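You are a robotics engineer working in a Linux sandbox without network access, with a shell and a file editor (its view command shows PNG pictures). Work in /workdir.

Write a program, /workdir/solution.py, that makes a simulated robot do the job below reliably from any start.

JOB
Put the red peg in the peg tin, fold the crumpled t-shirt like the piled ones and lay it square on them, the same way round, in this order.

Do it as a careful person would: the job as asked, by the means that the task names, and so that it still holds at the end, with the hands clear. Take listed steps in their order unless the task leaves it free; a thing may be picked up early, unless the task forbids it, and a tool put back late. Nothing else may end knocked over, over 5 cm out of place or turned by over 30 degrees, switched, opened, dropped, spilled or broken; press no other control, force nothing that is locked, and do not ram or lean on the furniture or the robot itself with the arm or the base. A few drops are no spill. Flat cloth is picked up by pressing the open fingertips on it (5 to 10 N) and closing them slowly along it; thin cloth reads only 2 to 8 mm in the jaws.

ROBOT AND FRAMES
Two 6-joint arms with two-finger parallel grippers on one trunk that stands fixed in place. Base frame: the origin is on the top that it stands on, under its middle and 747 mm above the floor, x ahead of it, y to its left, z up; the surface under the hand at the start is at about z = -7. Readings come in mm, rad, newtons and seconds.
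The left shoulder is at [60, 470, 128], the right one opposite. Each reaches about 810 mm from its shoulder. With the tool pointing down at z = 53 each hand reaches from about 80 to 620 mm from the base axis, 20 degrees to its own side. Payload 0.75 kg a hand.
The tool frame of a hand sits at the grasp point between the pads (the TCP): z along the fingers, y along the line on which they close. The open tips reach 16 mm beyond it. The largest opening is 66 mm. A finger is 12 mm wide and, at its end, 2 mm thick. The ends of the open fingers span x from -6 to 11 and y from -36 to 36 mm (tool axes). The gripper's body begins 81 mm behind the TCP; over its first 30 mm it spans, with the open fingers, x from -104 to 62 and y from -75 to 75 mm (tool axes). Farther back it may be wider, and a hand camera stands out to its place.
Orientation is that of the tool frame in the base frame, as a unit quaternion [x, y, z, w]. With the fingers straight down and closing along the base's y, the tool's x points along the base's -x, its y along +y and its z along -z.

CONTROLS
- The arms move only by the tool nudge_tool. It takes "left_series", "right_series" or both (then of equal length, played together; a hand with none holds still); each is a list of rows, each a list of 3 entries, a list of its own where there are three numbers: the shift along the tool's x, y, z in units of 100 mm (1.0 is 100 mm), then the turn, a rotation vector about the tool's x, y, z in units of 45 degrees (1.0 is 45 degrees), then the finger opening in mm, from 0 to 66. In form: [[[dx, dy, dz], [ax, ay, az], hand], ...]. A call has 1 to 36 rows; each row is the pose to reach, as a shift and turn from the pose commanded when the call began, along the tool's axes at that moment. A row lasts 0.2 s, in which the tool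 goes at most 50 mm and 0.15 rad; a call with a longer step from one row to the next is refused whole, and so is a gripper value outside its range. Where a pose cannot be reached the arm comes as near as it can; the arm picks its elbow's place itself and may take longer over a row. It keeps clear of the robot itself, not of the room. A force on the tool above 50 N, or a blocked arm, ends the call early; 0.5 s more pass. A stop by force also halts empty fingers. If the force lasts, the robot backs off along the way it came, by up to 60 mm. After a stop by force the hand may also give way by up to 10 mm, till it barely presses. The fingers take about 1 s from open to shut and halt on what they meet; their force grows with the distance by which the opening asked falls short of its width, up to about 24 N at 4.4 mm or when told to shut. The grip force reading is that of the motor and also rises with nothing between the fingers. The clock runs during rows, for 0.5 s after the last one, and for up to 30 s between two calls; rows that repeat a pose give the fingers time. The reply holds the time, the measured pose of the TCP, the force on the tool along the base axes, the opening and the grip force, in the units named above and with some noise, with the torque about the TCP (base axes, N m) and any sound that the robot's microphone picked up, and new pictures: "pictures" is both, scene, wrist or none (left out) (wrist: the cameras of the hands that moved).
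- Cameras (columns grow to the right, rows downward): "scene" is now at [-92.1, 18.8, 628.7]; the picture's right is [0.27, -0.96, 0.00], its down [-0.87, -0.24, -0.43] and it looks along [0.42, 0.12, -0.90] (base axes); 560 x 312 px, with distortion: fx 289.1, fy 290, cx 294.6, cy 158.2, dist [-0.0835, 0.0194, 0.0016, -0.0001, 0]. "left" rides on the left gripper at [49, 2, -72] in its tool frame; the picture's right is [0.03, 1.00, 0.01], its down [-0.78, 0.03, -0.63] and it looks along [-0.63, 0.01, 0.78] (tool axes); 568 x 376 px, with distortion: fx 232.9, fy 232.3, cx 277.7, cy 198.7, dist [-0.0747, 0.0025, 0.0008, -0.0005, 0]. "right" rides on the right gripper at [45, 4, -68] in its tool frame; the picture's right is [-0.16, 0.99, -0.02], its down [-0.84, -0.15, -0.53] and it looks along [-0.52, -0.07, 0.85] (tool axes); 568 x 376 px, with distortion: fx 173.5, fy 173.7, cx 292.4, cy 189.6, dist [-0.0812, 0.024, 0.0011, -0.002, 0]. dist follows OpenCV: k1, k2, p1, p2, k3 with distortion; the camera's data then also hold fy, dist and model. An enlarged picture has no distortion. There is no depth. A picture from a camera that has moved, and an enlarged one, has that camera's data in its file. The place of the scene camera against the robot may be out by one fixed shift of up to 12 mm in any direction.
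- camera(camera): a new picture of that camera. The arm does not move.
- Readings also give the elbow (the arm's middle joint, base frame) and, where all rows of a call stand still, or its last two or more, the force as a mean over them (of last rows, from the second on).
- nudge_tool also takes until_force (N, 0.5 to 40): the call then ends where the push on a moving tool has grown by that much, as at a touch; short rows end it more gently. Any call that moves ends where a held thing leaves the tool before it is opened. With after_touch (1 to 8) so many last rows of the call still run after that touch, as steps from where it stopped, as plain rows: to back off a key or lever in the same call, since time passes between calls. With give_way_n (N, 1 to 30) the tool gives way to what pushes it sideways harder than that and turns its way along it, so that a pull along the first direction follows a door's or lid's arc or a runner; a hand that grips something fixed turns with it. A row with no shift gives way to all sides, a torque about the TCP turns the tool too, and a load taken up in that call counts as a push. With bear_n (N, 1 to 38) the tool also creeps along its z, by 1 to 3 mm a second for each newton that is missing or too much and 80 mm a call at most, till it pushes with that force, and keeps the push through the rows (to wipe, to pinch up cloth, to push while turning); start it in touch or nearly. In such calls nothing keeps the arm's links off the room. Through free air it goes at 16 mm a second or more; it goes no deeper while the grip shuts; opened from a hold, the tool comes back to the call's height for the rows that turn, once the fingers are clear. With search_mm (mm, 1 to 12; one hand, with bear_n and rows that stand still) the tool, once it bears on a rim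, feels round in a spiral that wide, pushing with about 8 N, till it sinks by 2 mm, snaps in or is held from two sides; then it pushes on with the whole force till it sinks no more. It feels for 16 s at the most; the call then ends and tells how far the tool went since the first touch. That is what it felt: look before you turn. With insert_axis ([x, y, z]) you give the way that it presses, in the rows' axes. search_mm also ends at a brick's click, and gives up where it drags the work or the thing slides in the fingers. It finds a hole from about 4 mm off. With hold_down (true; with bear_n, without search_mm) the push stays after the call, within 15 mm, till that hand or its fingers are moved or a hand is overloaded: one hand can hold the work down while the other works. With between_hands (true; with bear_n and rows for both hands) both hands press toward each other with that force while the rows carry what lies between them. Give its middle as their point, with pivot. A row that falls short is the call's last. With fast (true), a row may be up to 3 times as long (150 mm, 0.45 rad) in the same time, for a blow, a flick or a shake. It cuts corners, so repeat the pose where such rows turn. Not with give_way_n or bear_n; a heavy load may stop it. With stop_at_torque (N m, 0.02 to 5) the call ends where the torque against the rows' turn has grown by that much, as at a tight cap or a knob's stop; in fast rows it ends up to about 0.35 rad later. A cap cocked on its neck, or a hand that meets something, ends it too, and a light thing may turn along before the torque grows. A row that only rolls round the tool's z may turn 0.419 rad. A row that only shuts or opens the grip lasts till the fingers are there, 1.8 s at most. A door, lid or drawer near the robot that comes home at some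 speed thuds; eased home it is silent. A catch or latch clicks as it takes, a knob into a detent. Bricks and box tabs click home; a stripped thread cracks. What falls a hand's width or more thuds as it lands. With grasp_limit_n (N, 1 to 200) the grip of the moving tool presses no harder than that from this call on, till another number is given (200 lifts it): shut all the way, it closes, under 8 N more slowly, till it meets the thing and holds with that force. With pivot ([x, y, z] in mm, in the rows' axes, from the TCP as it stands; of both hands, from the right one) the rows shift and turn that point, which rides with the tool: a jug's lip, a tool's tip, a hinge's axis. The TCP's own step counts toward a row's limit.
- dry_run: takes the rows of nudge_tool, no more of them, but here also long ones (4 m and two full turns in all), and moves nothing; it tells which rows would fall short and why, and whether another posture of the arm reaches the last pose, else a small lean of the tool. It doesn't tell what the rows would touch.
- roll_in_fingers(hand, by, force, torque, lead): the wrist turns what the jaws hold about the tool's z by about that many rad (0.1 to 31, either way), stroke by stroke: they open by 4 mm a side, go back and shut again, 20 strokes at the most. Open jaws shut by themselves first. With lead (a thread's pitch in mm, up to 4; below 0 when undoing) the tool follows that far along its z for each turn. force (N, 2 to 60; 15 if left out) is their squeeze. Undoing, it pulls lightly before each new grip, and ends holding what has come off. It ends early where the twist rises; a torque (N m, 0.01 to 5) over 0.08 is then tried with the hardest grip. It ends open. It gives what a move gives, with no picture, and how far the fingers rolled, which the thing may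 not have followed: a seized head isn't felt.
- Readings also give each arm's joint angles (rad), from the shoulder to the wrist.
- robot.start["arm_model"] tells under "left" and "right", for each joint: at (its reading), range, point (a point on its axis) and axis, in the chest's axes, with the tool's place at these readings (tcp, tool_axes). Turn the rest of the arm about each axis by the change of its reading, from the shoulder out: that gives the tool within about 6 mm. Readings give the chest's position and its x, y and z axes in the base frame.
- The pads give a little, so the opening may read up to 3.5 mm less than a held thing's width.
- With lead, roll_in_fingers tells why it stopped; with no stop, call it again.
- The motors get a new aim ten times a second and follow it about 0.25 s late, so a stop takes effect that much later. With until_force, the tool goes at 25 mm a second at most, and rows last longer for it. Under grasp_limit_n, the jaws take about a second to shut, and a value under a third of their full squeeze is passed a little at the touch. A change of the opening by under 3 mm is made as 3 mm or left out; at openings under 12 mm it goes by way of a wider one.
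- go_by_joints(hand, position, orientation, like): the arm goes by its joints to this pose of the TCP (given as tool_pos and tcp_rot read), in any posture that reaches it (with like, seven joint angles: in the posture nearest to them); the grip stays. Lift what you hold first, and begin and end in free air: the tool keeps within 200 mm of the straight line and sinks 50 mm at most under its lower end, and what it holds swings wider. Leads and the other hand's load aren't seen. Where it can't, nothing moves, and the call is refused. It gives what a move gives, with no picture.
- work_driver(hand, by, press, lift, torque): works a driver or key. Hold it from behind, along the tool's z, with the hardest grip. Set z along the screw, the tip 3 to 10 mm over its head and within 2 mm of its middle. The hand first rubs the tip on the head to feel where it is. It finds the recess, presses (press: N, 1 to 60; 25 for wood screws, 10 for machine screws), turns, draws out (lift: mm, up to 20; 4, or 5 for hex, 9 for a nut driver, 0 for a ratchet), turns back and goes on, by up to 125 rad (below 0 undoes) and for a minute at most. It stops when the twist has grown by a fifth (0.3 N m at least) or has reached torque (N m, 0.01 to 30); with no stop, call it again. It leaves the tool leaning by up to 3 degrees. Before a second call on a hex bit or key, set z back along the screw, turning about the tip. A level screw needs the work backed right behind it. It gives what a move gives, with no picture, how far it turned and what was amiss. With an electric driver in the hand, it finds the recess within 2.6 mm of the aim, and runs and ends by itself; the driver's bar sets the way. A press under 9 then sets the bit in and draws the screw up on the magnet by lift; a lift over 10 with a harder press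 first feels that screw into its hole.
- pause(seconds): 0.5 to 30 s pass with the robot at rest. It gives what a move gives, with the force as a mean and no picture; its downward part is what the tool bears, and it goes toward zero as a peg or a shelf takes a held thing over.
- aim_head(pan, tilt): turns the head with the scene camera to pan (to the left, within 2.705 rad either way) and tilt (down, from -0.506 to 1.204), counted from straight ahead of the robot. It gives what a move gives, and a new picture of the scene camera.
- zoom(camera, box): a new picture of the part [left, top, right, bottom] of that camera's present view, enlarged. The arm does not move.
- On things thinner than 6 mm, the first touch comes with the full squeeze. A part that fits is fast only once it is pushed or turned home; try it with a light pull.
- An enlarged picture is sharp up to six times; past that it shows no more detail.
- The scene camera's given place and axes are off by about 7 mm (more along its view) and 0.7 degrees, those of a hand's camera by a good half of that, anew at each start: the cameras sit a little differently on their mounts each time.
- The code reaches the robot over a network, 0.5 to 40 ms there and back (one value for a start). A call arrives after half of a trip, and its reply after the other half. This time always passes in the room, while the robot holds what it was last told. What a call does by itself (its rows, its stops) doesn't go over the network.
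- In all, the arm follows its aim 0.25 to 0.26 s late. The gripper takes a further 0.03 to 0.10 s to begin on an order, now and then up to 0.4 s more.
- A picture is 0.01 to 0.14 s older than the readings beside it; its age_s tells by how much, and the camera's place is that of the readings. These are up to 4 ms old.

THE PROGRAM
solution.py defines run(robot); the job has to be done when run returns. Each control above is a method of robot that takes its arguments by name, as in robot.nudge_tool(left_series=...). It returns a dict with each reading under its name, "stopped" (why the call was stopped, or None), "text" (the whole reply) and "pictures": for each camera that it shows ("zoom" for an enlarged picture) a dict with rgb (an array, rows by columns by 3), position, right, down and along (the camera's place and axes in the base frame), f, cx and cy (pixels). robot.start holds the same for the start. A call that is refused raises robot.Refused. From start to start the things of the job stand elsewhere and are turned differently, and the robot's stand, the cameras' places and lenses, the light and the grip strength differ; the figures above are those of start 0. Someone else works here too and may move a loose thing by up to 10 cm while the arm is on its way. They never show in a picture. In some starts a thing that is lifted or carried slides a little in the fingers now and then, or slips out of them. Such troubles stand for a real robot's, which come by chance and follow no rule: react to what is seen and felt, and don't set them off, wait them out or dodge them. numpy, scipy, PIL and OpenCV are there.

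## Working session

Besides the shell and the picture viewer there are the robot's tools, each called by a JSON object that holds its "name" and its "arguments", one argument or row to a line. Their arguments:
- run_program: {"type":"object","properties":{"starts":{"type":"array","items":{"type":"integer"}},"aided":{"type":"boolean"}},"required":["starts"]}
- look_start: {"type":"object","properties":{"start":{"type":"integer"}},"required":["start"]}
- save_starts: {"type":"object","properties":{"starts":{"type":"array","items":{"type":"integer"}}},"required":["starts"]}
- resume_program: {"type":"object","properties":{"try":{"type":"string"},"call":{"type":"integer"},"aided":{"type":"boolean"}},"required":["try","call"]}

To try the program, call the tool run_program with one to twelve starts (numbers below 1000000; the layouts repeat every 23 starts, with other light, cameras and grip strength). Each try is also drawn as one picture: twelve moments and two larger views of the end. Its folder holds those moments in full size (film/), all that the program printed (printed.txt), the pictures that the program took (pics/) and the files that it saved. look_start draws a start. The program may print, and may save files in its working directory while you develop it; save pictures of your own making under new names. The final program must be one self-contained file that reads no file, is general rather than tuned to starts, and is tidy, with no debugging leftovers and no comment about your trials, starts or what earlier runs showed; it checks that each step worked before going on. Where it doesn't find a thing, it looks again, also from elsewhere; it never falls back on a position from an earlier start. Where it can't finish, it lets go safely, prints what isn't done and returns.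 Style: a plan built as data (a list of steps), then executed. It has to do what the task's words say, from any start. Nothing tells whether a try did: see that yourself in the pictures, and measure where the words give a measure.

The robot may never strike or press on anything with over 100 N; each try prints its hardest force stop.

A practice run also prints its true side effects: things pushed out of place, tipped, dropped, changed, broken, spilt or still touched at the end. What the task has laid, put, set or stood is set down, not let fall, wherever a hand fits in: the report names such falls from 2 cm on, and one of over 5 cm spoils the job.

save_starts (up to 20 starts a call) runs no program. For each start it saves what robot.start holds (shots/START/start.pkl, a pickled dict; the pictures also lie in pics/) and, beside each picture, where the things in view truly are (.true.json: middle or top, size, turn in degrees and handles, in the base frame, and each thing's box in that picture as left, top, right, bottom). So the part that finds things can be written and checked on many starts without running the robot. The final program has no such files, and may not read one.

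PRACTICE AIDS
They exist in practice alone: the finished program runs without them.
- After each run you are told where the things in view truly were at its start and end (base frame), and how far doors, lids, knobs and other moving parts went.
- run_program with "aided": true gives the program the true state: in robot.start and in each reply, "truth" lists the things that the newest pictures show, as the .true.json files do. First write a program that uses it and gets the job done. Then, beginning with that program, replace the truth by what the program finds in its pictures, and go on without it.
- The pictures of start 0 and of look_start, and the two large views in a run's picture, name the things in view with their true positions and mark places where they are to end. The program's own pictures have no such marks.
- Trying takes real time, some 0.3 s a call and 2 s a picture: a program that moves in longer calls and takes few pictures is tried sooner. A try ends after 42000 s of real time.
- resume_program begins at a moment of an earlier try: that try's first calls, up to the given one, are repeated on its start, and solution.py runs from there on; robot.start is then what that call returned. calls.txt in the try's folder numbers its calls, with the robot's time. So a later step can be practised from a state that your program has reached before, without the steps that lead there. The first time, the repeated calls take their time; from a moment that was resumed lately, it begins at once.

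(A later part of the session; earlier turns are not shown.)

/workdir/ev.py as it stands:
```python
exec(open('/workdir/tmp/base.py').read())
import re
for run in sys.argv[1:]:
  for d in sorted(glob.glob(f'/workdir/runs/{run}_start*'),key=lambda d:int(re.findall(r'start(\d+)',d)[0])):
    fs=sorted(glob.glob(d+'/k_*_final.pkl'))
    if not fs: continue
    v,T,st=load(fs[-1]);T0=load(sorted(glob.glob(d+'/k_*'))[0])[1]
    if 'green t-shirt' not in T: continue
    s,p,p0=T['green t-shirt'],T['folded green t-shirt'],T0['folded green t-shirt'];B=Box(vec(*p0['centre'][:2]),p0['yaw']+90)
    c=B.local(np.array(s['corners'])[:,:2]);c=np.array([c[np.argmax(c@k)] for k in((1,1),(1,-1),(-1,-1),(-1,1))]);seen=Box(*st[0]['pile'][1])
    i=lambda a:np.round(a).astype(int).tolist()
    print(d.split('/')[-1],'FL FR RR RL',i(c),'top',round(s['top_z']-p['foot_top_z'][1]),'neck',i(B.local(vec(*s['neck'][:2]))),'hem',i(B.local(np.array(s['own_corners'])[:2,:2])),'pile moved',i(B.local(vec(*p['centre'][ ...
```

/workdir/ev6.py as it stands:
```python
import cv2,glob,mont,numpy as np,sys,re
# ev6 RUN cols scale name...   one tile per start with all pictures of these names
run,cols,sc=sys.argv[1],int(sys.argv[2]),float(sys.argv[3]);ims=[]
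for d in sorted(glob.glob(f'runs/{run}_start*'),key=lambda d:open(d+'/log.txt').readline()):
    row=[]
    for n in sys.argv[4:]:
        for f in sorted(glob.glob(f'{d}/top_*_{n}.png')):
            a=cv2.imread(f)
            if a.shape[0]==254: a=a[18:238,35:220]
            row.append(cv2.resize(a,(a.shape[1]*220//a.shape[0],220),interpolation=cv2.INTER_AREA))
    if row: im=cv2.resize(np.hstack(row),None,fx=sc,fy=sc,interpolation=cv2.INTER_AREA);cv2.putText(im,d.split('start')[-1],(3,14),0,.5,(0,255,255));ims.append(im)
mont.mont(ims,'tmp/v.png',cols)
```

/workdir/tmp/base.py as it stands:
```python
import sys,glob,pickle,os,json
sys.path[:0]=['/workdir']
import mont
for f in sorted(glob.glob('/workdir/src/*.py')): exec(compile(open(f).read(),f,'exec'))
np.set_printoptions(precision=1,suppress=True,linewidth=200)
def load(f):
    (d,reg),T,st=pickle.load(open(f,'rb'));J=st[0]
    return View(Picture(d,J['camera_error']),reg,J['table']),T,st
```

{"name": "run_program", "arguments": {
  "starts": [529,530,531,532,533,534,535,536,537,538,539,540],
  "aided": true
}}

```text
start 529: the program ran to its end; ended at 296 s after 180 calls; force stops 0; side effects: none; picture: runs/057_start529/film.png
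truly, at the start (base frame, mm): red peg middle [97.0, -36.0, 1.0], turned 22.0 degrees; peg tin top [259.0, -184.0, -3.0], turned -94.0 degrees; green t-shirt middle [123.0, 217.0, 18.0], its own corners (two of the hem, then the upper outer ends) [[137.0, 205.0, -6.0], [124.0, 270.0, -6.0], [116.0, 312.0, -2.0], [160.0, 126.0, -6.0]], the middle of its top edge [161.0, 325.0, -6.0], 24% lying open; blue peg middle [279.0, -161.0, 5.0], turned -94.0 degrees; peg tin middle [259.0, -184.0, 10.0], turned -94.0 degrees; folded green t-shirt middle [36.0, -235.0, 24.0], turned -93.0 degrees; folded green t-shirt middle [47.0, -231.0, 3.0], turned -95.0 degrees; washing basket middle [462.0, 547.0, 30.0], turned 11.0 degrees
truly, at the end (base frame, mm): red peg middle [256.0, -208.0, 5.0], turned 87.0 degrees; peg tin top [259.0, -184.0, -3.0], turned -94.0 degrees; green t-shirt middle [32.0, -231.0, 45.0], its own corners (two of the hem, then the upper outer ends) [[110.0, -226.0, 39.0], [118.0, -247.0, 37.0], [95.0, -197.0, 35.0], [26.0, -262.0, 45.0]], the middle of its top edge [144.0, -237.0, 36.0], 29% lying open; washing basket middle [462.0, 547.0, 30.0], turned 11.0 degrees; peg tin middle [259.0, -184.0, 10.0], turned -94.0 degrees; blue peg middle [280.0, -159.0, 5.0], turned -94.0 degrees; folded green t-shirt middle [36.0, -235.0, 24.0], turned -93.0 degrees; folded green t-shirt middle [47.0, -231.0, 3.0], turned -95.0 degrees

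start 530: the program ran to its end; ended at 222 s after 162 calls; force stops 0; side effects: none; picture: runs/057_start530/film.png
truly, at the start (base frame, mm): red peg middle [273.0, 62.0, 6.0], turned -23.0 degrees; peg tin top [337.0, -160.0, 1.0], turned -117.0 degrees; green t-shirt middle [82.0, 176.0, 23.0], its own corners (two of the hem, then the upper outer ends) [[96.0, 164.0, -1.0], [85.0, 230.0, -1.0], [77.0, 271.0, 3.0], [118.0, 84.0, -1.0]], the middle of its top edge [122.0, 284.0, -1.0], 24% lying open; blue peg middle [366.0, -145.0, 9.0], turned -117.0 degrees; peg tin middle [337.0, -160.0, 14.0], turned -117.0 degrees; washing basket middle [464.0, 498.0, 31.0], turned 42.0 degrees; folded green t-shirt middle [8.0, -235.0, 29.0], turned -95.0 degrees; folded green t-shirt middle [18.0, -234.0, 8.0], turned -98.0 degrees
truly, at the end (base frame, mm): red peg middle [257.0, 82.0, 6.0], turned -109.0 degrees; peg tin top [332.0, -156.0, 1.0], turned -117.0 degrees; green t-shirt middle [82.0, 176.0, 23.0], its own corners (two of the hem, then the upper outer ends) [[96.0, 164.0, -1.0], [85.0, 230.0, -1.0], [77.0, 271.0, 3.0], [118.0, 84.0, -1.0]], the middle of its top edge [122.0, 284.0, -1.0], 24% lying open; washing basket middle [464.0, 498.0, 31.0], turned 42.0 degrees; peg tin middle [332.0, -156.0, 14.0], turned -117.0 degrees; blue peg middle [367.0, -133.0, 9.0], turned -126.0 degrees; folded green t-shirt middle [8.0, -235.0, 29.0], turned -95.0 degrees; folded green t-shirt middle [18.0, -234.0, 8.0], turned -98.0 degrees
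stow_peg: a move was cut short
stow_peg: a move was cut short
stow_peg: the red peg is not in the tin
stow_peg: a move was cut short
stow_peg: the red peg is not in the tin
stow_peg: a move was cut short

start 531: the program ran to its end; ended at 303 s after 180 calls; force stops 0; side effects: none; picture: runs/057_start531/film.png
truly, at the start (base frame, mm): red peg middle [186.0, 58.0, 6.0], turned -177.0 degrees; peg tin top [360.0, -199.0, 2.0], turned -96.0 degrees; green t-shirt middle [171.0, 227.0, 24.0], its own corners (two of the hem, then the upper outer ends) [[190.0, 226.0, -1.0], [140.0, 270.0, -1.0], [108.0, 298.0, 3.0], [256.0, 177.0, -1.0]], the middle of its top edge [136.0, 336.0, -1.0], 24% lying open; blue peg middle [380.0, -175.0, 10.0], turned -96.0 degrees; peg tin middle [360.0, -199.0, 14.0], turned -96.0 degrees; folded green t-shirt middle [103.0, -227.0, 29.0], turned -89.0 degrees; folded green t-shirt middle [113.0, -227.0, 8.0], turned -92.0 degrees; washing basket middle [375.0, 636.0, 34.0], turned 4.0 degrees
truly, at the end (base frame, mm): red peg middle [355.0, -210.0, 10.0], turned -96.0 degrees; peg tin top [361.0, -202.0, 2.0], turned -98.0 degrees; green t-shirt middle [92.0, -226.0, 50.0], its own corners (two of the hem, then the upper outer ends) [[194.0, -182.0, 43.0], [147.0, -201.0, 41.0], [103.0, -183.0, 40.0], [114.0, -260.0, 50.0]], the middle of its top edge [202.0, -221.0, 50.0], 29% lying open; washing basket middle [375.0, 636.0, 34.0], turned 4.0 degrees; peg tin middle [361.0, -202.0, 14.0], turned -98.0 degrees; folded green t-shirt middle [103.0, -227.0, 29.0], turned -89.0 degrees; blue peg middle [386.0, -179.0, 10.0], turned -98.0 degrees; folded green t-shirt middle [113.0, -227.0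, 8.0], turned -92.0 degrees

start 532: the program ran to its end; ended at 359 s after 217 calls; force stops 0; side effects: none; picture: runs/057_start532/film.png
truly, at the start (base frame, mm): red peg middle [388.0, 44.0, 0.0], turned -123.0 degrees; peg tin top [232.0, -255.0, -4.0], turned -103.0 degrees; green t-shirt middle [171.0, 202.0, 18.0], its own corners (two of the hem, then the upper outer ends) [[189.0, 197.0, -7.0], [150.0, 251.0, -7.0], [125.0, 285.0, -3.0], [244.0, 135.0, -7.0]], the middle of its top edge [160.0, 316.0, -6.0], 24% lying open; blue peg middle [255.0, -235.0, 5.0], turned -103.0 degrees; peg tin middle [232.0, -255.0, 11.0], turned -103.0 degrees; folded green t-shirt middle [20.0, -204.0, 23.0], turned -93.0 degrees; folded green t-shirt middle [31.0, -200.0, 2.0], turned -96.0 degrees
truly, at the end (base frame, mm): red peg middle [227.0, -272.0, 5.0], turned -90.0 degrees; peg tin top [236.0, -253.0, -4.0], turned -103.0 degrees; green t-shirt middle [23.0, -207.0, 45.0], its own corners (two of the hem, then the upper outer ends) [[116.0, -181.0, 35.0], [111.0, -227.0, 35.0], [64.0, -187.0, 35.0], [41.0, -227.0, 54.0]], the middle of its top edge [130.0, -230.0, 35.0], 29% lying open; peg tin middle [236.0, -253.0, 11.0], turned -103.0 degrees; blue peg middle [257.0, -233.0, 5.0], turned -101.0 degrees; washing basket middle [457.0, 578.0, 25.0], turned -13.0 degrees; folded green t-shirt middle [20.0, -204.0, 23.0], turned -93.0 degrees; folded green t-shirt middle [31.0, -200.0, 2.0], turned -96.0 degrees
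take_crease: the shirt has moved

start 533: the program ran to its end; ended at 313 s after 187 calls; force stops 0; side effects: ft shirt is still touched; picture: runs/057_start533/film.png
truly, at the start (base frame, mm): red peg middle [286.0, 109.0, 3.0], turned 86.0 degrees; peg tin top [311.0, -159.0, -1.0], turned -94.0 degrees; green t-shirt middle [151.0, 206.0, 20.0], its own corners (two of the hem, then the upper outer ends) [[170.0, 207.0, -4.0], [116.0, 246.0, -4.0], [82.0, 271.0, 0.0], [240.0, 164.0, -4.0]], the middle of its top edge [105.0, 311.0, -4.0], 24% lying open; blue peg middle [332.0, -136.0, 8.0], turned -94.0 degrees; peg tin middle [311.0, -159.0, 13.0], turned -94.0 degrees; washing basket middle [414.0, 529.0, 30.0], turned 35.0 degrees; folded green t-shirt middle [35.0, -241.0, 26.0], turned -91.0 degrees; folded green t-shirt middle [45.0, -239.0, 5.0], turned -93.0 degrees
truly, at the end (base frame, mm): red peg middle [314.0, -174.0, 8.0], turned 82.0 degrees; peg tin top [327.0, -163.0, -1.0], turned -102.0 degrees; green t-shirt middle [274.0, -448.0, 82.0], its own corners (two of the hem, then the upper outer ends) [[251.0, -369.0, -4.0], [355.0, -498.0, 58.0], [302.0, -487.0, 21.0], [187.0, -333.0, -4.0]], the middle of its top edge [326.0, -472.0, 92.0], 19% lying open; washing basket middle [414.0, 529.0, 30.0], turned 35.0 degrees; peg tin middle [327.0, -163.0, 13.0], turned -102.0 degrees; blue peg middle [350.0, -142.0, 7.0], turned -103.0 degrees; folded green t-shirt middle [35.0, -241.0, 26.0], turned -91.0 degrees; folded green t-shirt middle [45.0, -239.0, 5.0], turned -93.0 degrees

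start 534: the program ran to its end; ended at 353 s after 205 calls; force stops 0; side effects: none; picture: runs/057_start534/film.png
truly, at the start (base frame, mm): red peg middle [129.0, -20.0, 0.0], turned 166.0 degrees; peg tin top [283.0, -207.0, -4.0], turned -105.0 degrees; green t-shirt middle [121.0, 207.0, 18.0], its own corners (two of the hem, then the upper outer ends) [[136.0, 195.0, -7.0], [122.0, 260.0, -7.0], [113.0, 301.0, -3.0], [160.0, 116.0, -7.0]], the middle of its top edge [158.0, 316.0, -6.0], 24% lying open; blue peg middle [307.0, -189.0, 4.0], turned -105.0 degrees; peg tin middle [283.0, -207.0, 9.0], turned -105.0 degrees; washing basket middle [364.0, 581.0, 27.0], turned -55.0 degrees; folded green t-shirt middle [39.0, -248.0, 23.0], turned -84.0 degrees; folded green t-shirt middle [50.0, -242.0, 2.0], turned -86.0 degrees
truly, at the end (base frame, mm): red peg middle [272.0, -222.0, 4.0], turned -104.0 degrees; peg tin top [283.0, -207.0, -4.0], turned -105.0 degrees; green t-shirt middle [34.0, -251.0, 47.0], its own corners (two of the hem, then the upper outer ends) [[103.0, -249.0, 38.0], [127.0, -272.0, 40.0], [66.0, -210.0, 35.0], [67.0, -266.0, 55.0]], the middle of its top edge [147.0, -250.0, 38.0], 27% lying open; washing basket middle [364.0, 581.0, 27.0], turned -55.0 degrees; peg tin middle [283.0, -207.0, 9.0], turned -105.0 degrees; blue peg middle [309.0, -189.0, 4.0], turned -101.0 degrees; folded green t-shirt middle [39.0, -248.0, 23.0], turned -84.0 degrees; folded green t-shirt middle [50.0, -242.0, 2.0], turned -86.0 degrees

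start 535: the program ran to its end; ended at 306 s after 180 calls; force stops 0; side effects: none; picture: runs/057_start535/film.png
truly, at the start (base frame, mm): red peg middle [101.0, 33.0, 4.0], turned -149.0 degrees; peg tin top [231.0, -192.0, 1.0], turned -62.0 degrees; green t-shirt middle [137.0, 202.0, 22.0], its own corners (two of the hem, then the upper outer ends) [[155.0, 204.0, -2.0], [99.0, 240.0, -2.0], [63.0, 262.0, 2.0], [229.0, 167.0, -2.0]], the middle of its top edge [84.0, 304.0, -2.0], 24% lying open; blue peg middle [235.0, -159.0, 9.0], turned -62.0 degrees; peg tin middle [231.0, -192.0, 15.0], turned -62.0 degrees; folded green t-shirt middle [-1.0, -191.0, 28.0], turned -85.0 degrees; folded green t-shirt middle [10.0, -185.0, 7.0], turned -87.0 degrees
truly, at the end (base frame, mm): red peg middle [245.0, -223.0, 9.0], turned -61.0 degrees; peg tin top [231.0, -192.0, 1.0], turned -62.0 degrees; green t-shirt middle [0.0, -183.0, 50.0], its own corners (two of the hem, then the upper outer ends) [[87.0, -162.0, 40.0], [100.0, -198.0, 40.0], [51.0, -147.0, 39.0], [3.0, -212.0, 51.0]], the middle of its top edge [103.0, -182.0, 44.0], 28% lying open; washing basket middle [375.0, 583.0, 32.0], turned 6.0 degrees; peg tin middle [231.0, -192.0, 15.0], turned -62.0 degrees; blue peg middle [235.0, -159.0, 9.0], turned -62.0 degrees; folded green t-shirt middle [-1.0, -191.0, 28.0], turned -85.0 degrees; folded green t-shirt middle [10.0, -185.0, 7.0], turned -87.0 degrees

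start 536: the program ran to its end; ended at 315 s after 195 calls; force stops 0; side effects: none; picture: runs/057_start536/film.png
truly, at the start (base frame, mm): red peg middle [196.0, 18.0, 5.0], turned -34.0 degrees; peg tin top [268.0, -249.0, 1.0], turned -118.0 degrees; green t-shirt middle [102.0, 216.0, 23.0], its own corners (two of the hem, then the upper outer ends) [[120.0, 216.0, -1.0], [69.0, 259.0, -1.0], [37.0, 286.0, 3.0], [188.0, 169.0, -2.0]], the middle of its top edge [63.0, 325.0, -1.0], 24% lying open; blue peg middle [297.0, -235.0, 9.0], turned -118.0 degrees; peg tin middle [268.0, -249.0, 14.0], turned -118.0 degrees; folded green t-shirt middle [19.0, -199.0, 29.0], turned -93.0 degrees; folded green t-shirt middle [29.0, -195.0, 8.0], turned -96.0 degrees
truly, at the end (base frame, mm): red peg middle [251.0, -247.0, 9.0], turned 61.0 degrees; peg tin top [265.0, -248.0, 1.0], turned -119.0 degrees; green t-shirt middle [13.0, -196.0, 49.0], its own corners (two of the hem, then the upper outer ends) [[114.0, -165.0, 42.0], [115.0, -257.0, 41.0], [77.0, -187.0, 41.0], [20.0, -232.0, 48.0]], the middle of its top edge [117.0, -191.0, 44.0], 31% lying open; peg tin middle [265.0, -248.0, 14.0], turned -119.0 degrees; blue peg middle [295.0, -235.0, 9.0], turned -117.0 degrees; washing basket middle [483.0, 600.0, 35.0], turned -4.0 degrees; folded green t-shirt middle [19.0, -198.0, 29.0], turned -93.0 degrees; folded green t-shirt middle [29.0, -195.0, 8.0], turned -96.0 degrees

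start 537: the program ran to its end; ended at 364 s after 217 calls; force stops 0; side effects: none; picture: runs/057_start537/film.png
truly, at the start (base frame, mm): red peg middle [147.0, -29.0, 1.0], turned -46.0 degrees; peg tin top [306.0, -216.0, -3.0], turned -92.0 degrees; green t-shirt middle [196.0, 206.0, 19.0], its own corners (two of the hem, then the upper outer ends) [[213.0, 198.0, -5.0], [183.0, 258.0, -5.0], [164.0, 296.0, -1.0], [257.0, 128.0, -6.0]], the middle of its top edge [203.0, 321.0, -5.0], 24% lying open; blue peg middle [326.0, -192.0, 5.0], turned -92.0 degrees; peg tin middle [306.0, -216.0, 10.0], turned -92.0 degrees; folded green t-shirt middle [68.0, -242.0, 25.0], turned -87.0 degrees; folded green t-shirt middle [80.0, -236.0, 3.0], turned -90.0 degrees
truly, at the end (base frame, mm): red peg middle [301.0, -235.0, 5.0], turned 92.0 degrees; peg tin top [306.0, -216.0, -3.0], turned -92.0 degrees; green t-shirt middle [63.0, -247.0, 47.0], its own corners (two of the hem, then the upper outer ends) [[148.0, -228.0, 39.0], [151.0, -225.0, 36.0], [72.0, -195.0, 36.0], [101.0, -286.0, 44.0]], the middle of its top edge [164.0, -247.0, 52.0], 26% lying open; washing basket middle [437.0, 611.0, 31.0], turned 1.0 degrees; peg tin middle [306.0, -216.0, 10.0], turned -92.0 degrees; blue peg middle [328.0, -192.0, 5.0], turned -87.0 degrees; folded green t-shirt middle [68.0, -242.0, 25.0], turned -87.0 degrees; folded green t-shirt middle [80.0, -236.0, 3.0], turned -90.0 degrees
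open_hem: the shirt has not opened

start 538: the program ran to its end; ended at 380 s after 203 calls; force stops 0; side effects: none; picture: runs/057_start538/film.png
truly, at the start (base frame, mm): red peg middle [252.0, 42.0, 6.0], turned -20.0 degrees; peg tin top [318.0, -135.0, 3.0], turned -61.0 degrees; green t-shirt middle [198.0, 171.0, 24.0], its own corners (two of the hem, then the upper outer ends) [[216.0, 168.0, 0.0], [170.0, 217.0, 0.0], [141.0, 247.0, 4.0], [279.0, 114.0, -1.0]], the middle of its top edge [171.0, 283.0, 0.0], 24% lying open; blue peg middle [322.0, -102.0, 10.0], turned -61.0 degrees; peg tin middle [318.0, -135.0, 16.0], turned -61.0 degrees; folded green t-shirt middle [57.0, -188.0, 30.0], turned -90.0 degrees; folded green t-shirt middle [67.0, -184.0, 9.0], turned -92.0 degrees
truly, at the end (base frame, mm): red peg middle [325.0, -154.0, 10.0], turned 123.0 degrees; peg tin top [318.0, -138.0, 3.0], turned -58.0 degrees; green t-shirt middle [51.0, -184.0, 51.0], its own corners (two of the hem, then the upper outer ends) [[151.0, -139.0, 44.0], [127.0, -164.0, 42.0], [73.0, -155.0, 41.0], [63.0, -219.0, 55.0]], the middle of its top edge [156.0, -187.0, 53.0], 29% lying open; washing basket middle [497.0, 622.0, 32.0], turned 2.0 degrees; peg tin middle [318.0, -138.0, 16.0], turned -58.0 degrees; folded green t-shirt middle [57.0, -188.0, 30.0], turned -90.0 degrees; blue peg middle [324.0, -102.0, 10.0], turned -57.0 degrees; folded green t-shirt middle [67.0, -184.0, 9.0], turned -92.0 degrees

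start 539: the program ran to its end; ended at 342 s after 202 calls; force stops 0; side effects: none; picture: runs/057_start539/film.png
truly, at the start (base frame, mm): red peg middle [281.0, -25.0, 6.0], turned 29.0 degrees; peg tin top [361.0, -244.0, 3.0], turned -70.0 degrees; green t-shirt middle [112.0, 202.0, 24.0], its own corners (two of the hem, then the upper outer ends) [[126.0, 190.0, 0.0], [116.0, 256.0, 0.0], [109.0, 297.0, 4.0], [147.0, 110.0, -1.0]], the middle of its top edge [154.0, 310.0, 0.0], 23% lying open; blue peg middle [371.0, -212.0, 10.0], turned -70.0 degrees; peg tin middle [361.0, -244.0, 16.0], turned -70.0 degrees; folded green t-shirt middle [51.0, -199.0, 30.0], turned -93.0 degrees; folded green t-shirt middle [61.0, -197.0, 9.0], turned -95.0 degrees
truly, at the end (base frame, mm): red peg middle [366.0, -264.0, 10.0], turned -71.0 degrees; peg tin top [361.0, -244.0, 3.0], turned -70.0 degrees; green t-shirt middle [51.0, -201.0, 50.0], its own corners (two of the hem, then the upper outer ends) [[144.0, -190.0, 42.0], [150.0, -230.0, 42.0], [85.0, -181.0, 41.0], [49.0, -241.0, 50.0]], the middle of its top edge [149.0, -198.0, 45.0], 28% lying open; washing basket middle [460.0, 520.0, 33.0], turned -22.0 degrees; peg tin middle [361.0, -244.0, 16.0], turned -70.0 degrees; blue peg middle [371.0, -212.0, 10.0], turned -70.0 degrees; folded green t-shirt middle [51.0, -206.0, 30.0], turned -93.0 degrees; folded green t-shirt middle [61.0, -204.0, 9.0], turned -95.0 degrees

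start 540: the program ran to its end; ended at 379 s after 209 calls; force stops 0; side effects: none; picture: runs/057_start540/film.png
truly, at the start (base frame, mm): red peg middle [401.0, 53.0, 4.0], turned -153.0 degrees; peg tin top [301.0, -204.0, 1.0], turned -103.0 degrees; green t-shirt middle [113.0, 150.0, 22.0], its own corners (two of the hem, then the upper outer ends) [[131.0, 145.0, -2.0], [90.0, 198.0, -2.0], [64.0, 231.0, 2.0], [188.0, 85.0, -3.0]], the middle of its top edge [97.0, 264.0, -2.0], 24% lying open; blue peg middle [325.0, -184.0, 8.0], turned -103.0 degrees; peg tin middle [301.0, -204.0, 14.0], turned -103.0 degrees; folded green t-shirt middle [54.0, -195.0, 28.0], turned -96.0 degrees; folded green t-shirt middle [64.0, -195.0, 7.0], turned -98.0 degrees; washing basket middle [470.0, 549.0, 30.0], turned 23.0 degrees
truly, at the end (base frame, mm): red peg middle [296.0, -224.0, 8.0], turned -99.0 degrees; peg tin top [302.0, -201.0, 1.0], turned -103.0 degrees; green t-shirt middle [51.0, -190.0, 50.0], its own corners (two of the hem, then the upper outer ends) [[141.0, -186.0, 47.0], [140.0, -199.0, 40.0], [63.0, -181.0, 39.0], [58.0, -225.0, 51.0]], the middle of its top edge [154.0, -202.0, 50.0], 28% lying open; washing basket middle [470.0, 549.0, 30.0], turned 23.0 degrees; peg tin middle [302.0, -201.0, 14.0], turned -103.0 degrees; blue peg middle [327.0, -182.0, 8.0], turned -103.0 degrees; folded green t-shirt middle [54.0, -195.0, 28.0], turned -96.0 degrees; folded green t-shirt middle [64.0, -195.0, 7.0], turned -98.0 degrees
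```

```bash
cd /workdir; grep -n 'stow_peg\|TROU\|^peg' runs/057_start530/log.txt | head -50 | cut -c1-330; echo; tail -30 runs/057_start533/log.txt | cut -c1-260
```

```text
22:peg Box(centre=array([278.,  64.]), yaw=160, length=70.0, width=20.0) 0.32973727583885193
23:#39 t=50.0 execute>stow_peg r[277  62 150] o46.1 F[ -7 -16  -5] 
24:peg Box(centre=array([278.,  64.]), yaw=160, length=70.0, width=20.0) 0.32879653573036194
25:#41 t=51.5 stow_peg>hover r[277  66  41] o46.1 F[0 2 4] 
26:#42 t=52.3 stow_peg>hover r[278  65  23] o46.1 F[0 3 4] 
27:#43 t=54.2 stow_peg>lower r[279  66   4] o45.8 F[-3 -6  0] ['stopped in row 5 (right hand): the force on the tool changed by as much as was asked; the commanded pose now l']
28:#44 t=54.9 stow_peg>lower r[279  66   4] o46.1 F[-1 -2  3] 
29:#45 t=56.0 stow_peg>grip r[279  66   4] o17.1 F[-2 -4  2] 
31:TROUBLE stow_peg a move was cut short
40:peg Box(centre=array([258.5,  76. ]), yaw=70, length=70.0, width=20.0) 0.3413814306259155
41:#59 t=80.3 execute>stow_peg r[258  73 151] o46.1 F[ -6 -15  -5] 
42:peg Box(centre=array([258.5,  74.5]), yaw=70, length=70.0, width=20.0) 0.34359151124954224
43:#61 t=81.8 stow_peg>hover r[258  75  43] o46.1 F[0 2 5] 
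44:#62 t=82.6 stow_peg>hover r[259  76  22] o46.1 F[1 3 4] 
45:#63 t=84.1 stow_peg>lower r[259  76   2] o46.1 F[0 2 4] 
46:#64 t=85.4 stow_peg>grip r[254  78   2] o15.1 F[2 8 9] 
48:TROUBLE stow_peg a move was cut short
56:peg Box(centre=array([264.5,  76. ]), yaw=70, length=70.0, width=20.0) 0.3441377878189087
57:#76 t=110.0 execute>stow_peg r[267  71 150] o45.5 F[ -6 -16  -6] 
58:peg Box(centre=array([264.5,  74.5]), yaw=70, length=70.0, width=20.0) 0.3454083204269409
59:#78 t=111.5 stow_peg>hover r[267  75  42] o45.5 F[2 1 4] 
60:#79 t=112.2 stow_peg>hover r[264  76  23] o45.5 F[1 2 3] 
61:#80 t=114.2 stow_peg>lower r[264  77   2] o45.5 F[-1 -4 -1] ['stopped in row 5 (right hand): the force on the tool changed by as much as was asked; the commanded pose now l']
62:#81 t=115.3 stow_peg>grip r[264  77   2] o14.8 F[-2 -3  1] 
64:#84 t=119.5 stow_peg>hover r[ 331 -167   58] o14.8 F[1 1 4] 
65:#85 t=120.2 stow_peg>hover r[ 328 -165   43] o14.8 F[2 0 3] 
66:#86 t=122.4 stow_peg>lower r[ 328 -165    7] o14.8 F[1 1 4] 
67:#87 t=123.8 stow_peg>grip r[ 328 -166    7] o24.9 F[-1 -3 -1] 
68:#88 t=124.7 execute>stow_peg r[ 322 -170   73] o24.9 F[-1 -1 -5] 
69:#89 t=127.3 stow_peg>park r[ 297 -442  179] o24.9 F[6 2 4] 
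71:TROUBLE stow_peg the red peg is not in the tin
77:peg Box(centre=array([ 332. , -168.5]), yaw=65, length=70.0, width=20.0) 0.31525686383247375
78:#103 t=137.7 execute>stow_peg r[ 328 -174  145] o44.9 F[-6 -7 -2] 
79:peg Box(centre=array([ 333.5, -167. ]), yaw=65, length=70.0, width=20.0) 0.33400604128837585
80:#105 t=139.2 stow_peg>hover r[ 334 -169   35] o44.9 F[1 1 4] 
81:#106 t=140.0 stow_peg>hover r[ 328 -171   18] o44.9 F[-6 -8 -1] 
82:#107 t=141.6 stow_peg>lower r[ 331 -169    8] o44.7 F[ 0 -2  0] ['stopped in row 4 (right hand): the force on the tool changed by as much as was asked; the commanded pose now l']
83:#108 t=143.0 stow_peg>lower r[ 332 -166    8] o44.7 F[3 3 2] ['stopped in row 2 (right hand): the force on the tool changed by as much as was asked; the commanded pose now l']
84:#109 t=144.6 stow_peg>grip r[ 332 -166    8] o15.1 F[-2 -1  0] 
86:TROUBLE stow_peg a move was cut short
94:peg Box(centre=array([239. ,  71.5]), yaw=30, length=70.0, width=20.0) 0.33467182517051697
95:#121 t=167.5 execute>stow_peg r[234  75 149] o45.8 F[ -4 -18  -6] 
96:peg Box(centre=array([239. ,  71.5]), yaw=30, length=70.0, width=20.0) 0.33165305852890015
97:#123 t=169.0 stow_peg>hover r[235  77  40] o45.8 F[1 4 4] 
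98:#124 t=169.7 stow_peg>hover r[237  73  22] o45.8 F[1 2 3] 
99:#125 t=171.2 stow_peg>lower r[237  73   2] o45.5 F[-1 -3  5] 
100:#126 t=172.4 stow_peg>grip r[235  75   2] o15.1 F[-1 -4  2] 
102:#129 t=176.6 stow_peg>hover r[ 322 -163   58] o15.1 F[2 0 3] 
103:#130 t=177.3 stow_peg>hover r[ 324 -163   45] o15.1 F[1 2 4] 
104:#131 t=179.5 stow_peg>lower r[ 327 -160    8] o15.1 F[0 1 4] 

#154 t=255.3 execute>pat_packet r[ 111 -280   65] o58.1 F[2 2 3] 
#155 t=258.6 bear>press r[ 111 -278   45] o58.3 F[ 0  1 10] 
#156 t=259.8 execute>pat_packet r[ 109 -287  106] o58.1 F[ 2 -1 -4] 
#157 t=260.9 execute>pat_packet r[  41 -281   76] o58.1 F[0 2 4] 
#158 t=264.2 bear>press r[  41 -279   45] o58.1 F[-2  1  4] 
#159 t=265.3 execute>pat_packet r[  42 -287  108] o57.6 F[ 2  0 -5] 
#160 t=266.4 execute>pat_packet r[ -31 -280   76] o57.6 F[0 1 4] 
#161 t=269.7 bear>press r[ -32 -279   53] o57.6 F[-1  0  6] 
#162 t=270.8 execute>pat_packet r[ -29 -285  107] o57.6 F[ 2  1 -5] 
#163 t=271.9 execute>pat_packet r[ -37 -206   79] o57.6 F[-2  0  4] 
#164 t=275.3 bear>press r[ -36 -204   45] o57.6 F[-1  1  6] 
#165 t=276.4 execute>pat_packet r[ -33 -210  105] o57.6 F[ 1  0 -5] 
#166 t=277.5 execute>pat_packet r[  39 -206   81] o57.6 F[-2  2  3] 
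#167 t=280.8 bear>press r[  40 -203   53] o57.6 F[-1  1  6] 
#168 t=281.9 execute>pat_packet r[  41 -211  106] o57.6 F[ 1 -1 -5] 
#169 t=283.0 execute>pat_packet r[ 109 -205   79] o57.6 F[-2  1  3] 
#170 t=286.3 bear>press r[ 110 -203   52] o57.6 F[0 1 6] 
#171 t=287.4 execute>pat_packet r[ 109 -212  105] o57.6 F[ 0  0 -5] 
#172 t=291.8 pat_packet>park r[ 295 -442  179] o58.0 F[-6  0 -4] 
== pat_packet: resume at call 173 t=292.8 real=2638
   shirt final [[294, -421, 7], [351, -504, 59], [297, -489, 21], [256, -310, -4], [321, -472, 93]] 0.18 196.0
   overhang {'front': -16, 'rear': -2, 'right': -18, 'left': 7} [-31.  12.]
== check_packet: resume at call 175 t=293.9 real=2648
#176 t=296.6 scan r[  -5 -294  240] o66.0 F[ 0 -5 -6] 
#178 t=297.5 scan r[  34 -254  244] o66.0 F[-1 -4 -5] 
#180 t=298.6 scan r[  74 -292  246] o66.0 F[-2 -2 -1] 
#182 t=301.4 scan>park r[ 295 -441  182] o66.0 F[-6  0 -5] 
#183 t=306.5 inspect l[240 -76 106] o65.5 F[ 2 -2  3] 
#186 t=309.0 inspect l[299  15 185] o65.5 F[-9 16 -7] 
#187 t=312.7 inspect>park l[305 437 186] o65.5 F[ 6 -1  2] 
```

```bash
cd /workdir && for s in 529 531 532 533 534 535 536 537 538 539 540; do echo "--- $s"; grep '^   length\|^   drape\|^   overhang\|TROU' runs/057_start$s/log.txt | cut -c1-160; grep bite runs/057_start$s/log.txt | tail -n +5 | tr '\n' ' ' | tr -d "' " ; echo; done; python3 ev.py 057; python3 ev6.py 057 4 1.6 final
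```

```text
--- 529
   length 228 51
   drape [ 72. -56.  10.] over [10. -5. -1.] [4.3, 4.1]
   overhang {'front': 0, 'rear': -1, 'right': 6, 'left': 7} [-10.  -7.]
bite3{left:6.5,right:4.7}
--- 531
   length 222 48
   drape [ 72. -56.  10.] over [-0.  5. -9.] [4.2, 6.6]
   overhang {'front': -8, 'rear': 2, 'right': 11, 'left': 6} [-13.  -4.]
bite3{left:6.6,right:7.3}
--- 532
   length 223 50
TROUBLE take_crease the shirt has moved
   length 224 39
   drape [ 72. -56.  10.] over [-16. -16.   1.] [4.8, 4.8]
   drape [ 48. -79.  11.] over [ 6. -2.  8.] [4.8, 4.6]
   overhang {'front': 4, 'rear': -2, 'right': 10, 'left': 3} [ -8. -18.]
bite1{right:2.3}bite0{right:2.5}bite3{left:3.2,right:3.0}bite3{left:6.2,right:6.7}
--- 533
   length 221 48
   drape [ 72. -56.  10.] over [ 7.  2. -9.] [6.1, 5.3]
   overhang {'front': -16, 'rear': -2, 'right': -18, 'left': 7} [-31.  12.]
bite3{left:3.2,right:3.6}bite3{left:7.0,right:6.3}
--- 534
   length 227 52
   drape [ 72. -56.  10.] over [  6. -12.  13.] [4.9, 6.3]
   drape [ 82. -74.  23.] over [24. 21.  8.] [4.5, 3.8]
   drape [114. -42.  31.] over [11. -8. -3.] [4.5, 3.5]
   overhang {'front': 4, 'rear': -4, 'right': 9, 'left': 11} [-2. -9.]
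bite3{left:3.1,right:3.1}bite3{left:6.6,right:7.3}
--- 535
   length 222 51
   drape [ 72. -56.  10.] over [  7. -11.   2.] [5.9, 7.0]
   overhang {'front': 0, 'rear': -6, 'right': 7, 'left': 9} [-11.  -2.]
bite3{left:6.3,right:7.3}
--- 536
   length 217 49
   drape [ 72. -56.  10.] over [ -4. -12.  -8.] [6.0, 6.0]
   drape [ 66. -74.   2.] over [ -3. -15.  -5.] [5.7, 5.7]
   drape [ 61. -96.  -3.] over [10.  2. -9.] [5.7, 5.7]
   overhang {'front': -9, 'rear': -4, 'right': 11, 'left': 7} [-21.   6.]
bite3{left:6.0,right:6.6}
--- 537
TROUBLE open_hem the shirt has not opened
   length 218 48
   drape [ 72. -56.  10.] over [16.  8. -4.] [6.2, 6.2]
   drape [ 96. -44.   6.] over [-1.  4. -3.] [5.6, 6.2]
   overhang {'front': -2, 'rear': -1, 'right': 3, 'left': 8} [-15. -10.]
bite3{left:3.4,right:3.7}bite3{left:3.4,right:3.1}bite3{left:7.4,right:6.8}
--- 538
   length 221 49
   drape [ 72. -56.  10.] over [ -2.   4. -12.] [5.0, 5.0]
   drape [ 69. -49.  -2.] over [ 1. -1. -8.] [5.0, 4.6]
   overhang {'front': -8, 'rear': -1, 'right': 8, 'left': 3} [-13.  -1.]
bite1{left:2.6}bite3{left:3.0,right:4.0}bite3{left:6.3,right:6.3}
--- 539
   length 219 50
   drape [ 72. -56.  10.] over [  1.   3. -14.] [5.0, 5.3]
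   drape [ 73. -52.  -4.] over [-15.   5.  -1.] [5.0, 5.1]
   drape [ 51. -44.  -5.] over [ 2. -1. -3.] [5.0, 5.0]
   overhang {'front': -4, 'rear': -3, 'right': 7, 'left': 3} [-14.   5.]
bite3{left:6.4,right:3.5}bite2{right:6.6}
--- 540
   length 218 50
   drape [ 72. -56.  10.] over [ -4.  -4. -16.] [4.7, 3.5]
   drape [ 65. -63.  -6.] over [-6.  1. -1.] [4.7, 3.5]
   overhang {'front': -1, 'rear': 0, 'right': 3, 'left': 7} [-8.  6.]
bite3{left:4.3,right:4.7}bite3{left:6.2,right:2.0}bite2{right:2.0}bite1{right:4.3}
057_start529 FL FR RR RL [[96, 92], [104, -102], [-111, -66], [-103, 94]] top 31 neck [108, 4] hem [[73, 13], [83, -8]] pile moved [0, 0] 0.0 seen [-2, -1] 0 {'cap': 330}
057_start531 FL FR RR RL [[106, 81], [92, -90], [-94, -93], [-113, 80]] top 37 neck [99, 4] hem [[92, 43], [44, 25]] pile moved [0, 0] 0.0 seen [4, 0] 0 {'cap': 330}
057_start532 FL FR RR RL [[97, 94], [108, -105], [-107, -75], [-89, 94]] top 34 neck [111, -20] hem [[95, 28], [92, -18]] pile moved [0, 0] 0.0 seen [2, 1] -1 {'cap': 330}
057_start533 FL FR RR RL [[234, -53], [340, -255], [229, -309], [234, -53]] top 160 neck [290, -226] hem [[262, -175], [321, -257]] pile moved [0, 0] 0.0 seen [2, -4] 0 {'cap': 330}
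057_start534 FL FR RR RL [[102, 84], [92, -110], [-107, -51], [-101, 84]] top 43 neck [107, -13] hem [[64, -8], [85, -33]] pile moved [0, 0] 0.0 seen [0, 2] 0 {'cap': 330}
057_start535 FL FR RR RL [[109, 88], [102, -95], [-104, -53], [-102, 97]] top 34 neck [104, 0] hem [[90, 21], [100, -16]] pile moved [0, 0] 0.0 seen [-1, 2] 0 {'cap': 330}
057_start536 FL FR RR RL [[103, 100], [102, -101], [-108, -72], [-109, 99]] top 28 neck [97, 13] hem [[93, 39], [99, -53]] pile moved [0, 1] 0.0 seen [2, 9] -1 {'cap': 330}
057_start537 FL FR RR RL [[82, 91], [98, -84], [-88, -88], [-101, 71]] top 38 neck [96, -10] hem [[81, 10], [84, 13]] pile moved [0, 0] 0.0 seen [1, 0] 0 {'cap': 330}
057_start538 FL FR RR RL [[102, 89], [97, -93], [-85, -86], [-110, 93]] top 36 neck [99, 1] hem [[94, 49], [70, 24]] pile moved [0, 0] 0.0 seen [4, -1] 1 {'cap': 330}
057_start539 FL FR RR RL [[103, 86], [115, -79], [-82, -86], [-94, 95]] top 33 neck [98, 6] hem [[92, 14], [100, -26]] pile moved [0, -7] 0.0 seen [2, 3] 1 {'cap': 330}
057_start540 FL FR RR RL [[109, 84], [113, -68], [-93, -86], [-98, 95]] top 37 neck [100, 3] hem [[86, 18], [86, 5]] pile moved [0, 0] 0.0 seen [0, -2] 0 {'cap': 330}
```

View /workdir/tmp/v.png

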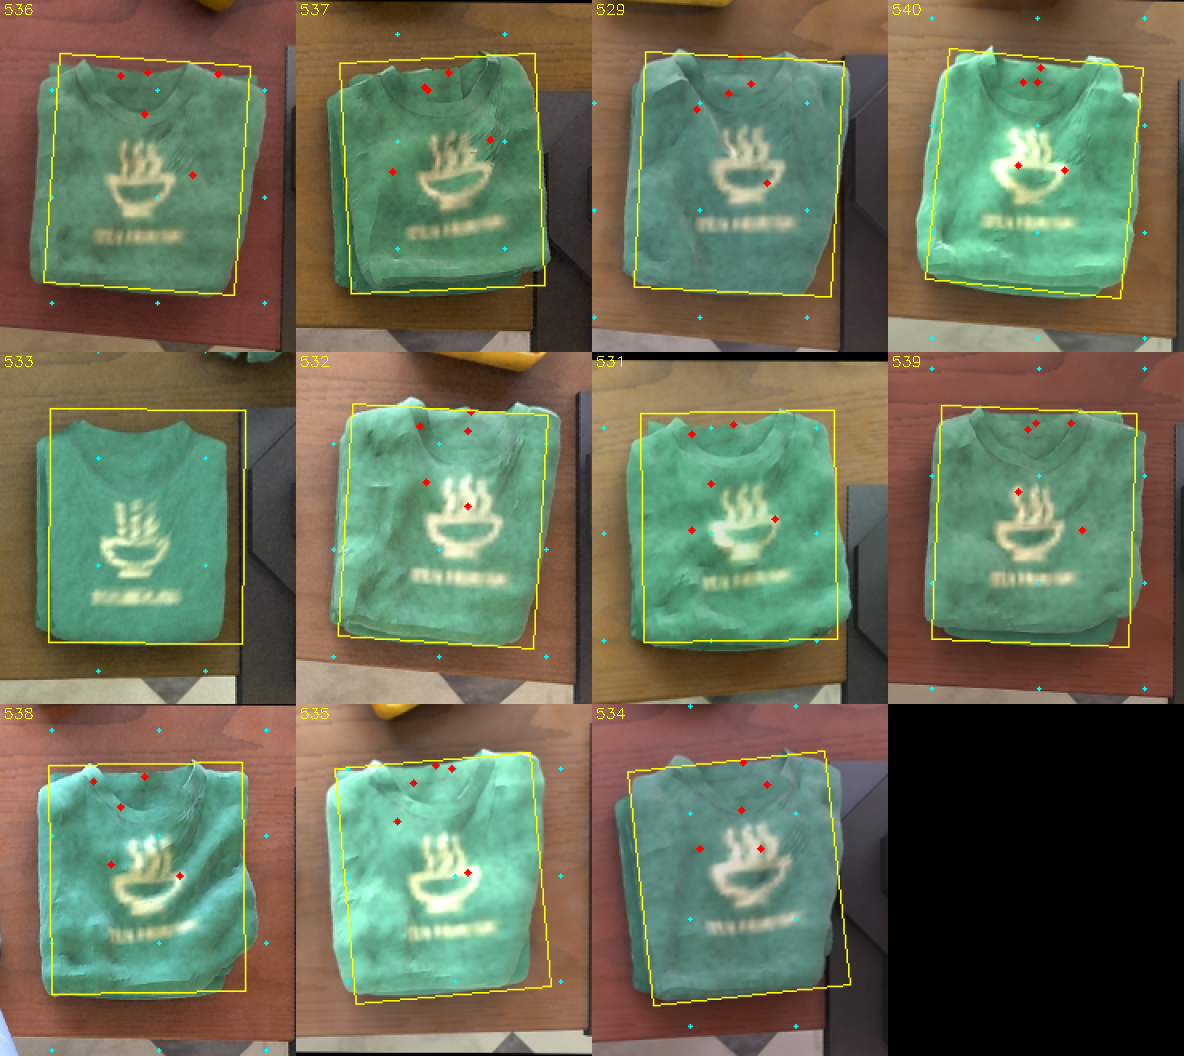

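```bash
cd /workdir && sed -n '29,39p;46,48p;84,87p' runs/057_start530/log.txt | cut -c1-400; grep -n '' runs/057_start530/calls.txt | sed -n '44,48p' | cut -c1-900; echo; grep -n -A16 '^   drape' runs/057_start533/log.txt | cut -c1-220
```

```text
#45 t=56.0 stow_peg>grip r[279  66   4] o17.1 F[-2 -4  2] 
#46 t=58.6 carry>guide r[ 30 -46 139] o17.1 F[-2 11  1] ["right hand out of reach, approached as far as the arm can: row 10 (row 10: the arm would meet the robot's body"]
TROUBLE stow_peg a move was cut short
#47 t=59.7 let_go>grip l[303 437 190] o20.0 F[ 1 -1  1] 
#48 t=60.7 let_go>park l[303 437 190] o20.0 F[1 1 1] 
#49 t=67.2 lay_down>guide r[258  75  85] o15.1 F[ -7 -19  -4] 
#50 t=68.5 let_go>lower r[258  75  77] o15.1 F[ -4 -13  -4] ['stopped in row 4 (right hand): the force on the tool changed by as much as was asked; the commanded pose now l']
#51 t=69.8 let_go>lower r[258  76  76] o15.1 F[ -5 -15  -3] ['stopped in row 4 (right hand): the force on the tool changed by as much as was asked; the commanded pose now l']
#52 t=71.8 let_go>grip r[259  78  77] o35.1 F[1 3 1] 
#53 t=75.2 let_go>park r[ 295 -443  187] o35.1 F[7 1 3] 
#55 t=76.4 seek>park l[303 438 190] o20.0 F[1 1 2] r[ 294 -443  187] o35.1 F[6 2 3] 
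#64 t=85.4 stow_peg>grip r[254  78   2] o15.1 F[2 8 9] 
#65 t=88.0 carry>guide r[ -4 -61 153] o14.8 F[-3 11  2] ["right hand out of reach, approached as far as the arm can: row 10 (row 10: the arm would meet the robot's body"]
TROUBLE stow_peg a move was cut short
#109 t=144.6 stow_peg>grip r[ 332 -166    8] o15.1 F[-2 -1  0] 
#110 t=147.6 carry>guide r[  5 -95 153] o14.8 F[ 1 -7 -2] ["right hand out of reach, approached as far as the arm can: row 12 (row 12: the arm would meet the robot's body"]
TROUBLE stow_peg a move was cut short
#111 t=148.5 let_go>grip l[304 438 190] o66.1 F[2 0 1] 
44:44 54.9 s nudge_tool
45:45 56.0 s nudge_tool
46:46 58.6 s nudge_tool
47:47 59.7 s nudge_tool
48:48 60.7 s nudge_tool

134:   drape [ 72. -56.  10.] over [ 7.  2. -9.] [6.1, 5.3]
135-#149 t=245.1 lay_on_pile>grip l[ 106 -171   53] o20.1 F[  5 -15  -4] r[ -43 -169   52] o19.7 F[ 4 -9  4] 
136-#150 t=247.6 lay_on_pile>guide l[ 110 -215  177] o20.1 F[-4 21 -4] r[ -47 -212  161] o20.2 F[-3  8  1] 
137-#151 t=249.9 execute>lay_on_pile l[333  54 178] o20.1 F[  9 -15   5] r[ 196 -203  180] o20.2 F[-4 -6 -4] 
138-#152 t=252.4 lay_on_pile>park l[305 437 185] o20.1 F[ 8 -2  3] r[ 295 -439  173] o20.2 F[-6  1 -3] 
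139-== lay_on_pile: resume at call 153 t=253.4 real=2126
140-#154 t=255.3 execute>pat_packet r[ 111 -280   65] o58.1 F[2 2 3] 
141-#155 t=258.6 bear>press r[ 111 -278   45] o58.3 F[ 0  1 10] 
142-#156 t=259.8 execute>pat_packet r[ 109 -287  106] o58.1 F[ 2 -1 -4] 
143-#157 t=260.9 execute>pat_packet r[  41 -281   76] o58.1 F[0 2 4] 
144-#158 t=264.2 bear>press r[  41 -279   45] o58.1 F[-2  1  4] 
145-#159 t=265.3 execute>pat_packet r[  42 -287  108] o57.6 F[ 2  0 -5] 
146-#160 t=266.4 execute>pat_packet r[ -31 -280   76] o57.6 F[0 1 4] 
147-#161 t=269.7 bear>press r[ -32 -279   53] o57.6 F[-1  0  6] 
148-#162 t=270.8 execute>pat_packet r[ -29 -285  107] o57.6 F[ 2  1 -5] 
149-#163 t=271.9 execute>pat_packet r[ -37 -206   79] o57.6 F[-2  0  4] 
150-#164 t=275.3 bear>press r[ -36 -204   45] o57.6 F[-1  1  6] 
```

```bash
cd /workdir && ls runs/057_start533/film runs/057_start533/pics runs/057_start530/pics | head -150 | tr '\n' ' '; grep -n 'bear>press' runs/057_start5{29,31,32,34,35,36,37,38,39,40}/log.txt | awk -F: '{print $1}' | uniq -c | head -0; for s in 529 531 532 533 534 535 536 537 538 539 540; do echo -n "$s: "; grep 'bear>press' runs/057_start$s/log.txt | (head -1; tail -6) | sed 's/.*[lr]\[ *\(-\?[0-9]*\) *\(-\?[0-9]*\) *\(-\?[0-9]*\)\] o.*F\[.* \(-\?[0-9]*\)\].*/\3(\4)/' | tr '\n' ' '; grep 'bear>press' runs/057_start$s/log.txt | tail -6 | sed 's/.*[lr]\[ *\(-\?[0-9]*\) *\(-\?[0-9]*\) *\(-\?[0-9]*\)\] o.*F\[.* \(-\?[0-9]*\)\].*/\3(\4)/' | tr '\n' ' '; echo; done
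```

```text
runs/057_start530/pics: 000_left.json 000_left.png 000_right.json 000_right.png 000_scene.json 000_scene.png 001_scene.json 001_scene.png 006_zoom.json 006_zoom.png 008_zoom.json 008_zoom.png 011_zoom.json 011_zoom.png 013_zoom.json 013_zoom.png 017_zoom.json 017_zoom.png 019_zoom.json 019_zoom.png 022_zoom.json 022_zoom.png 024_zoom.json 024_zoom.png 028_zoom.json 028_zoom.png 029_zoom.json 029_zoom.png 030_zoom.json 030_zoom.png 031_zoom.json 031_zoom.png 033_zoom.json 033_zoom.png 041_zoom.json 041_zoom.png 043_zoom.json 043_zoom.png 044_zoom.json 044_zoom.png 045_zoom.json 045_zoom.png 048_zoom.json 048_zoom.png 065_zoom.json 065_zoom.png 067_zoom.json 067_zoom.png 068_zoom.json 068_zoom.png 069_zoom.json 069_zoom.png 072_zoom.json 072_zoom.png 088_zoom.json 088_zoom.png 089_zoom.json 089_zoom.png 090_zoom.json 090_zoom.png 093_zoom.json 093_zoom.png 100_zoom.json 100_zoom.png 108_zoom.json 108_zoom.png 110_zoom.json 110_zoom.png 111_zoom.json 111_zoom.png 117_zoom.json 117_zoom.png 119_zoom.json 119_zoom.png 120_zoom.json 120_zoom.png 121_zoom.json 121_zoom.png 123_zoom.json 123_zoom.png 140_zoom.json 140_zoom.png 141_zoom.json 141_zoom.png 142_zoom.json 142_zoom.png 145_zoom.json 145_zoom.png 151_zoom.json 151_zoom.png 159_zoom.json 159_zoom.png 161_zoom.json 161_zoom.png 162_zoom.json 162_zoom.png 168_zoom.json 168_zoom.png 170_zoom.json 170_zoom.png 171_zoom.json 171_zoom.png 172_zoom.json 172_zoom.png 174_zoom.json 174_zoom.png  runs/057_start533/film: 00_0s.png 01_13s.png 02_34s.png 03_60s.png 04_82s.png 05_104s.png 06_124s.png 07_147s.png 08_175s.png 09_228s.png 10_270s.png 11_313s.png  runs/057_start533/pics: 000_left.json 000_left.png 000_right.json 000_right.png 000_scene.json 000_scene.png 001_scene.json 001_scene.png 006_zoom.json 006_zoom.png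 008_zoom.json 008_zoom.png 010_zoom.json 010_zoom.png 013_zoom.json 013_zoom.png 017_zoom.json 017_zoom.png 019_zoom.json 019_zoom.png 021_zoom.json 021_zoom.png 023_zoom.json 023_zoom.png 027_zoom.json 027_zoom.png 028_zoom.json 529: -8(8) 48(4) 47(6) 47(5) 43(6) 44(10) 43(10) 
531: -1(9) 47(4) 50(4) 50(6) 50(4) 49(5) 50(3) 
532: -8(7) 48(4) 45(8) 44(7) 43(5) 42(6) 41(6) 
533: -7(6) 45(10) 45(4) 53(6) 45(6) 53(6) 52(6) 
534: -8(7) 43(6) 49(5) 43(5) 43(8) 45(7) 45(5) 
535: -4(7) 50(11) 51(10) 52(9) 51(8) 51(9) 48(8) 
536: -3(8) 51(4) 49(8) 50(7) 48(8) 48(6) 46(6) 
537: -7(8) 44(6) 46(7) 47(6) 45(6) 45(8) 45(4) 
538: -1(8) 46(8) 49(7) 51(6) 48(5) 49(8) 49(5) 
539: -2(8) 48(12) 51(8) 52(7) 51(7) 51(8) 48(7) 
540: -3(8) 46(9) 49(10) 53(7) 49(6) 52(8) 48(5) 
```

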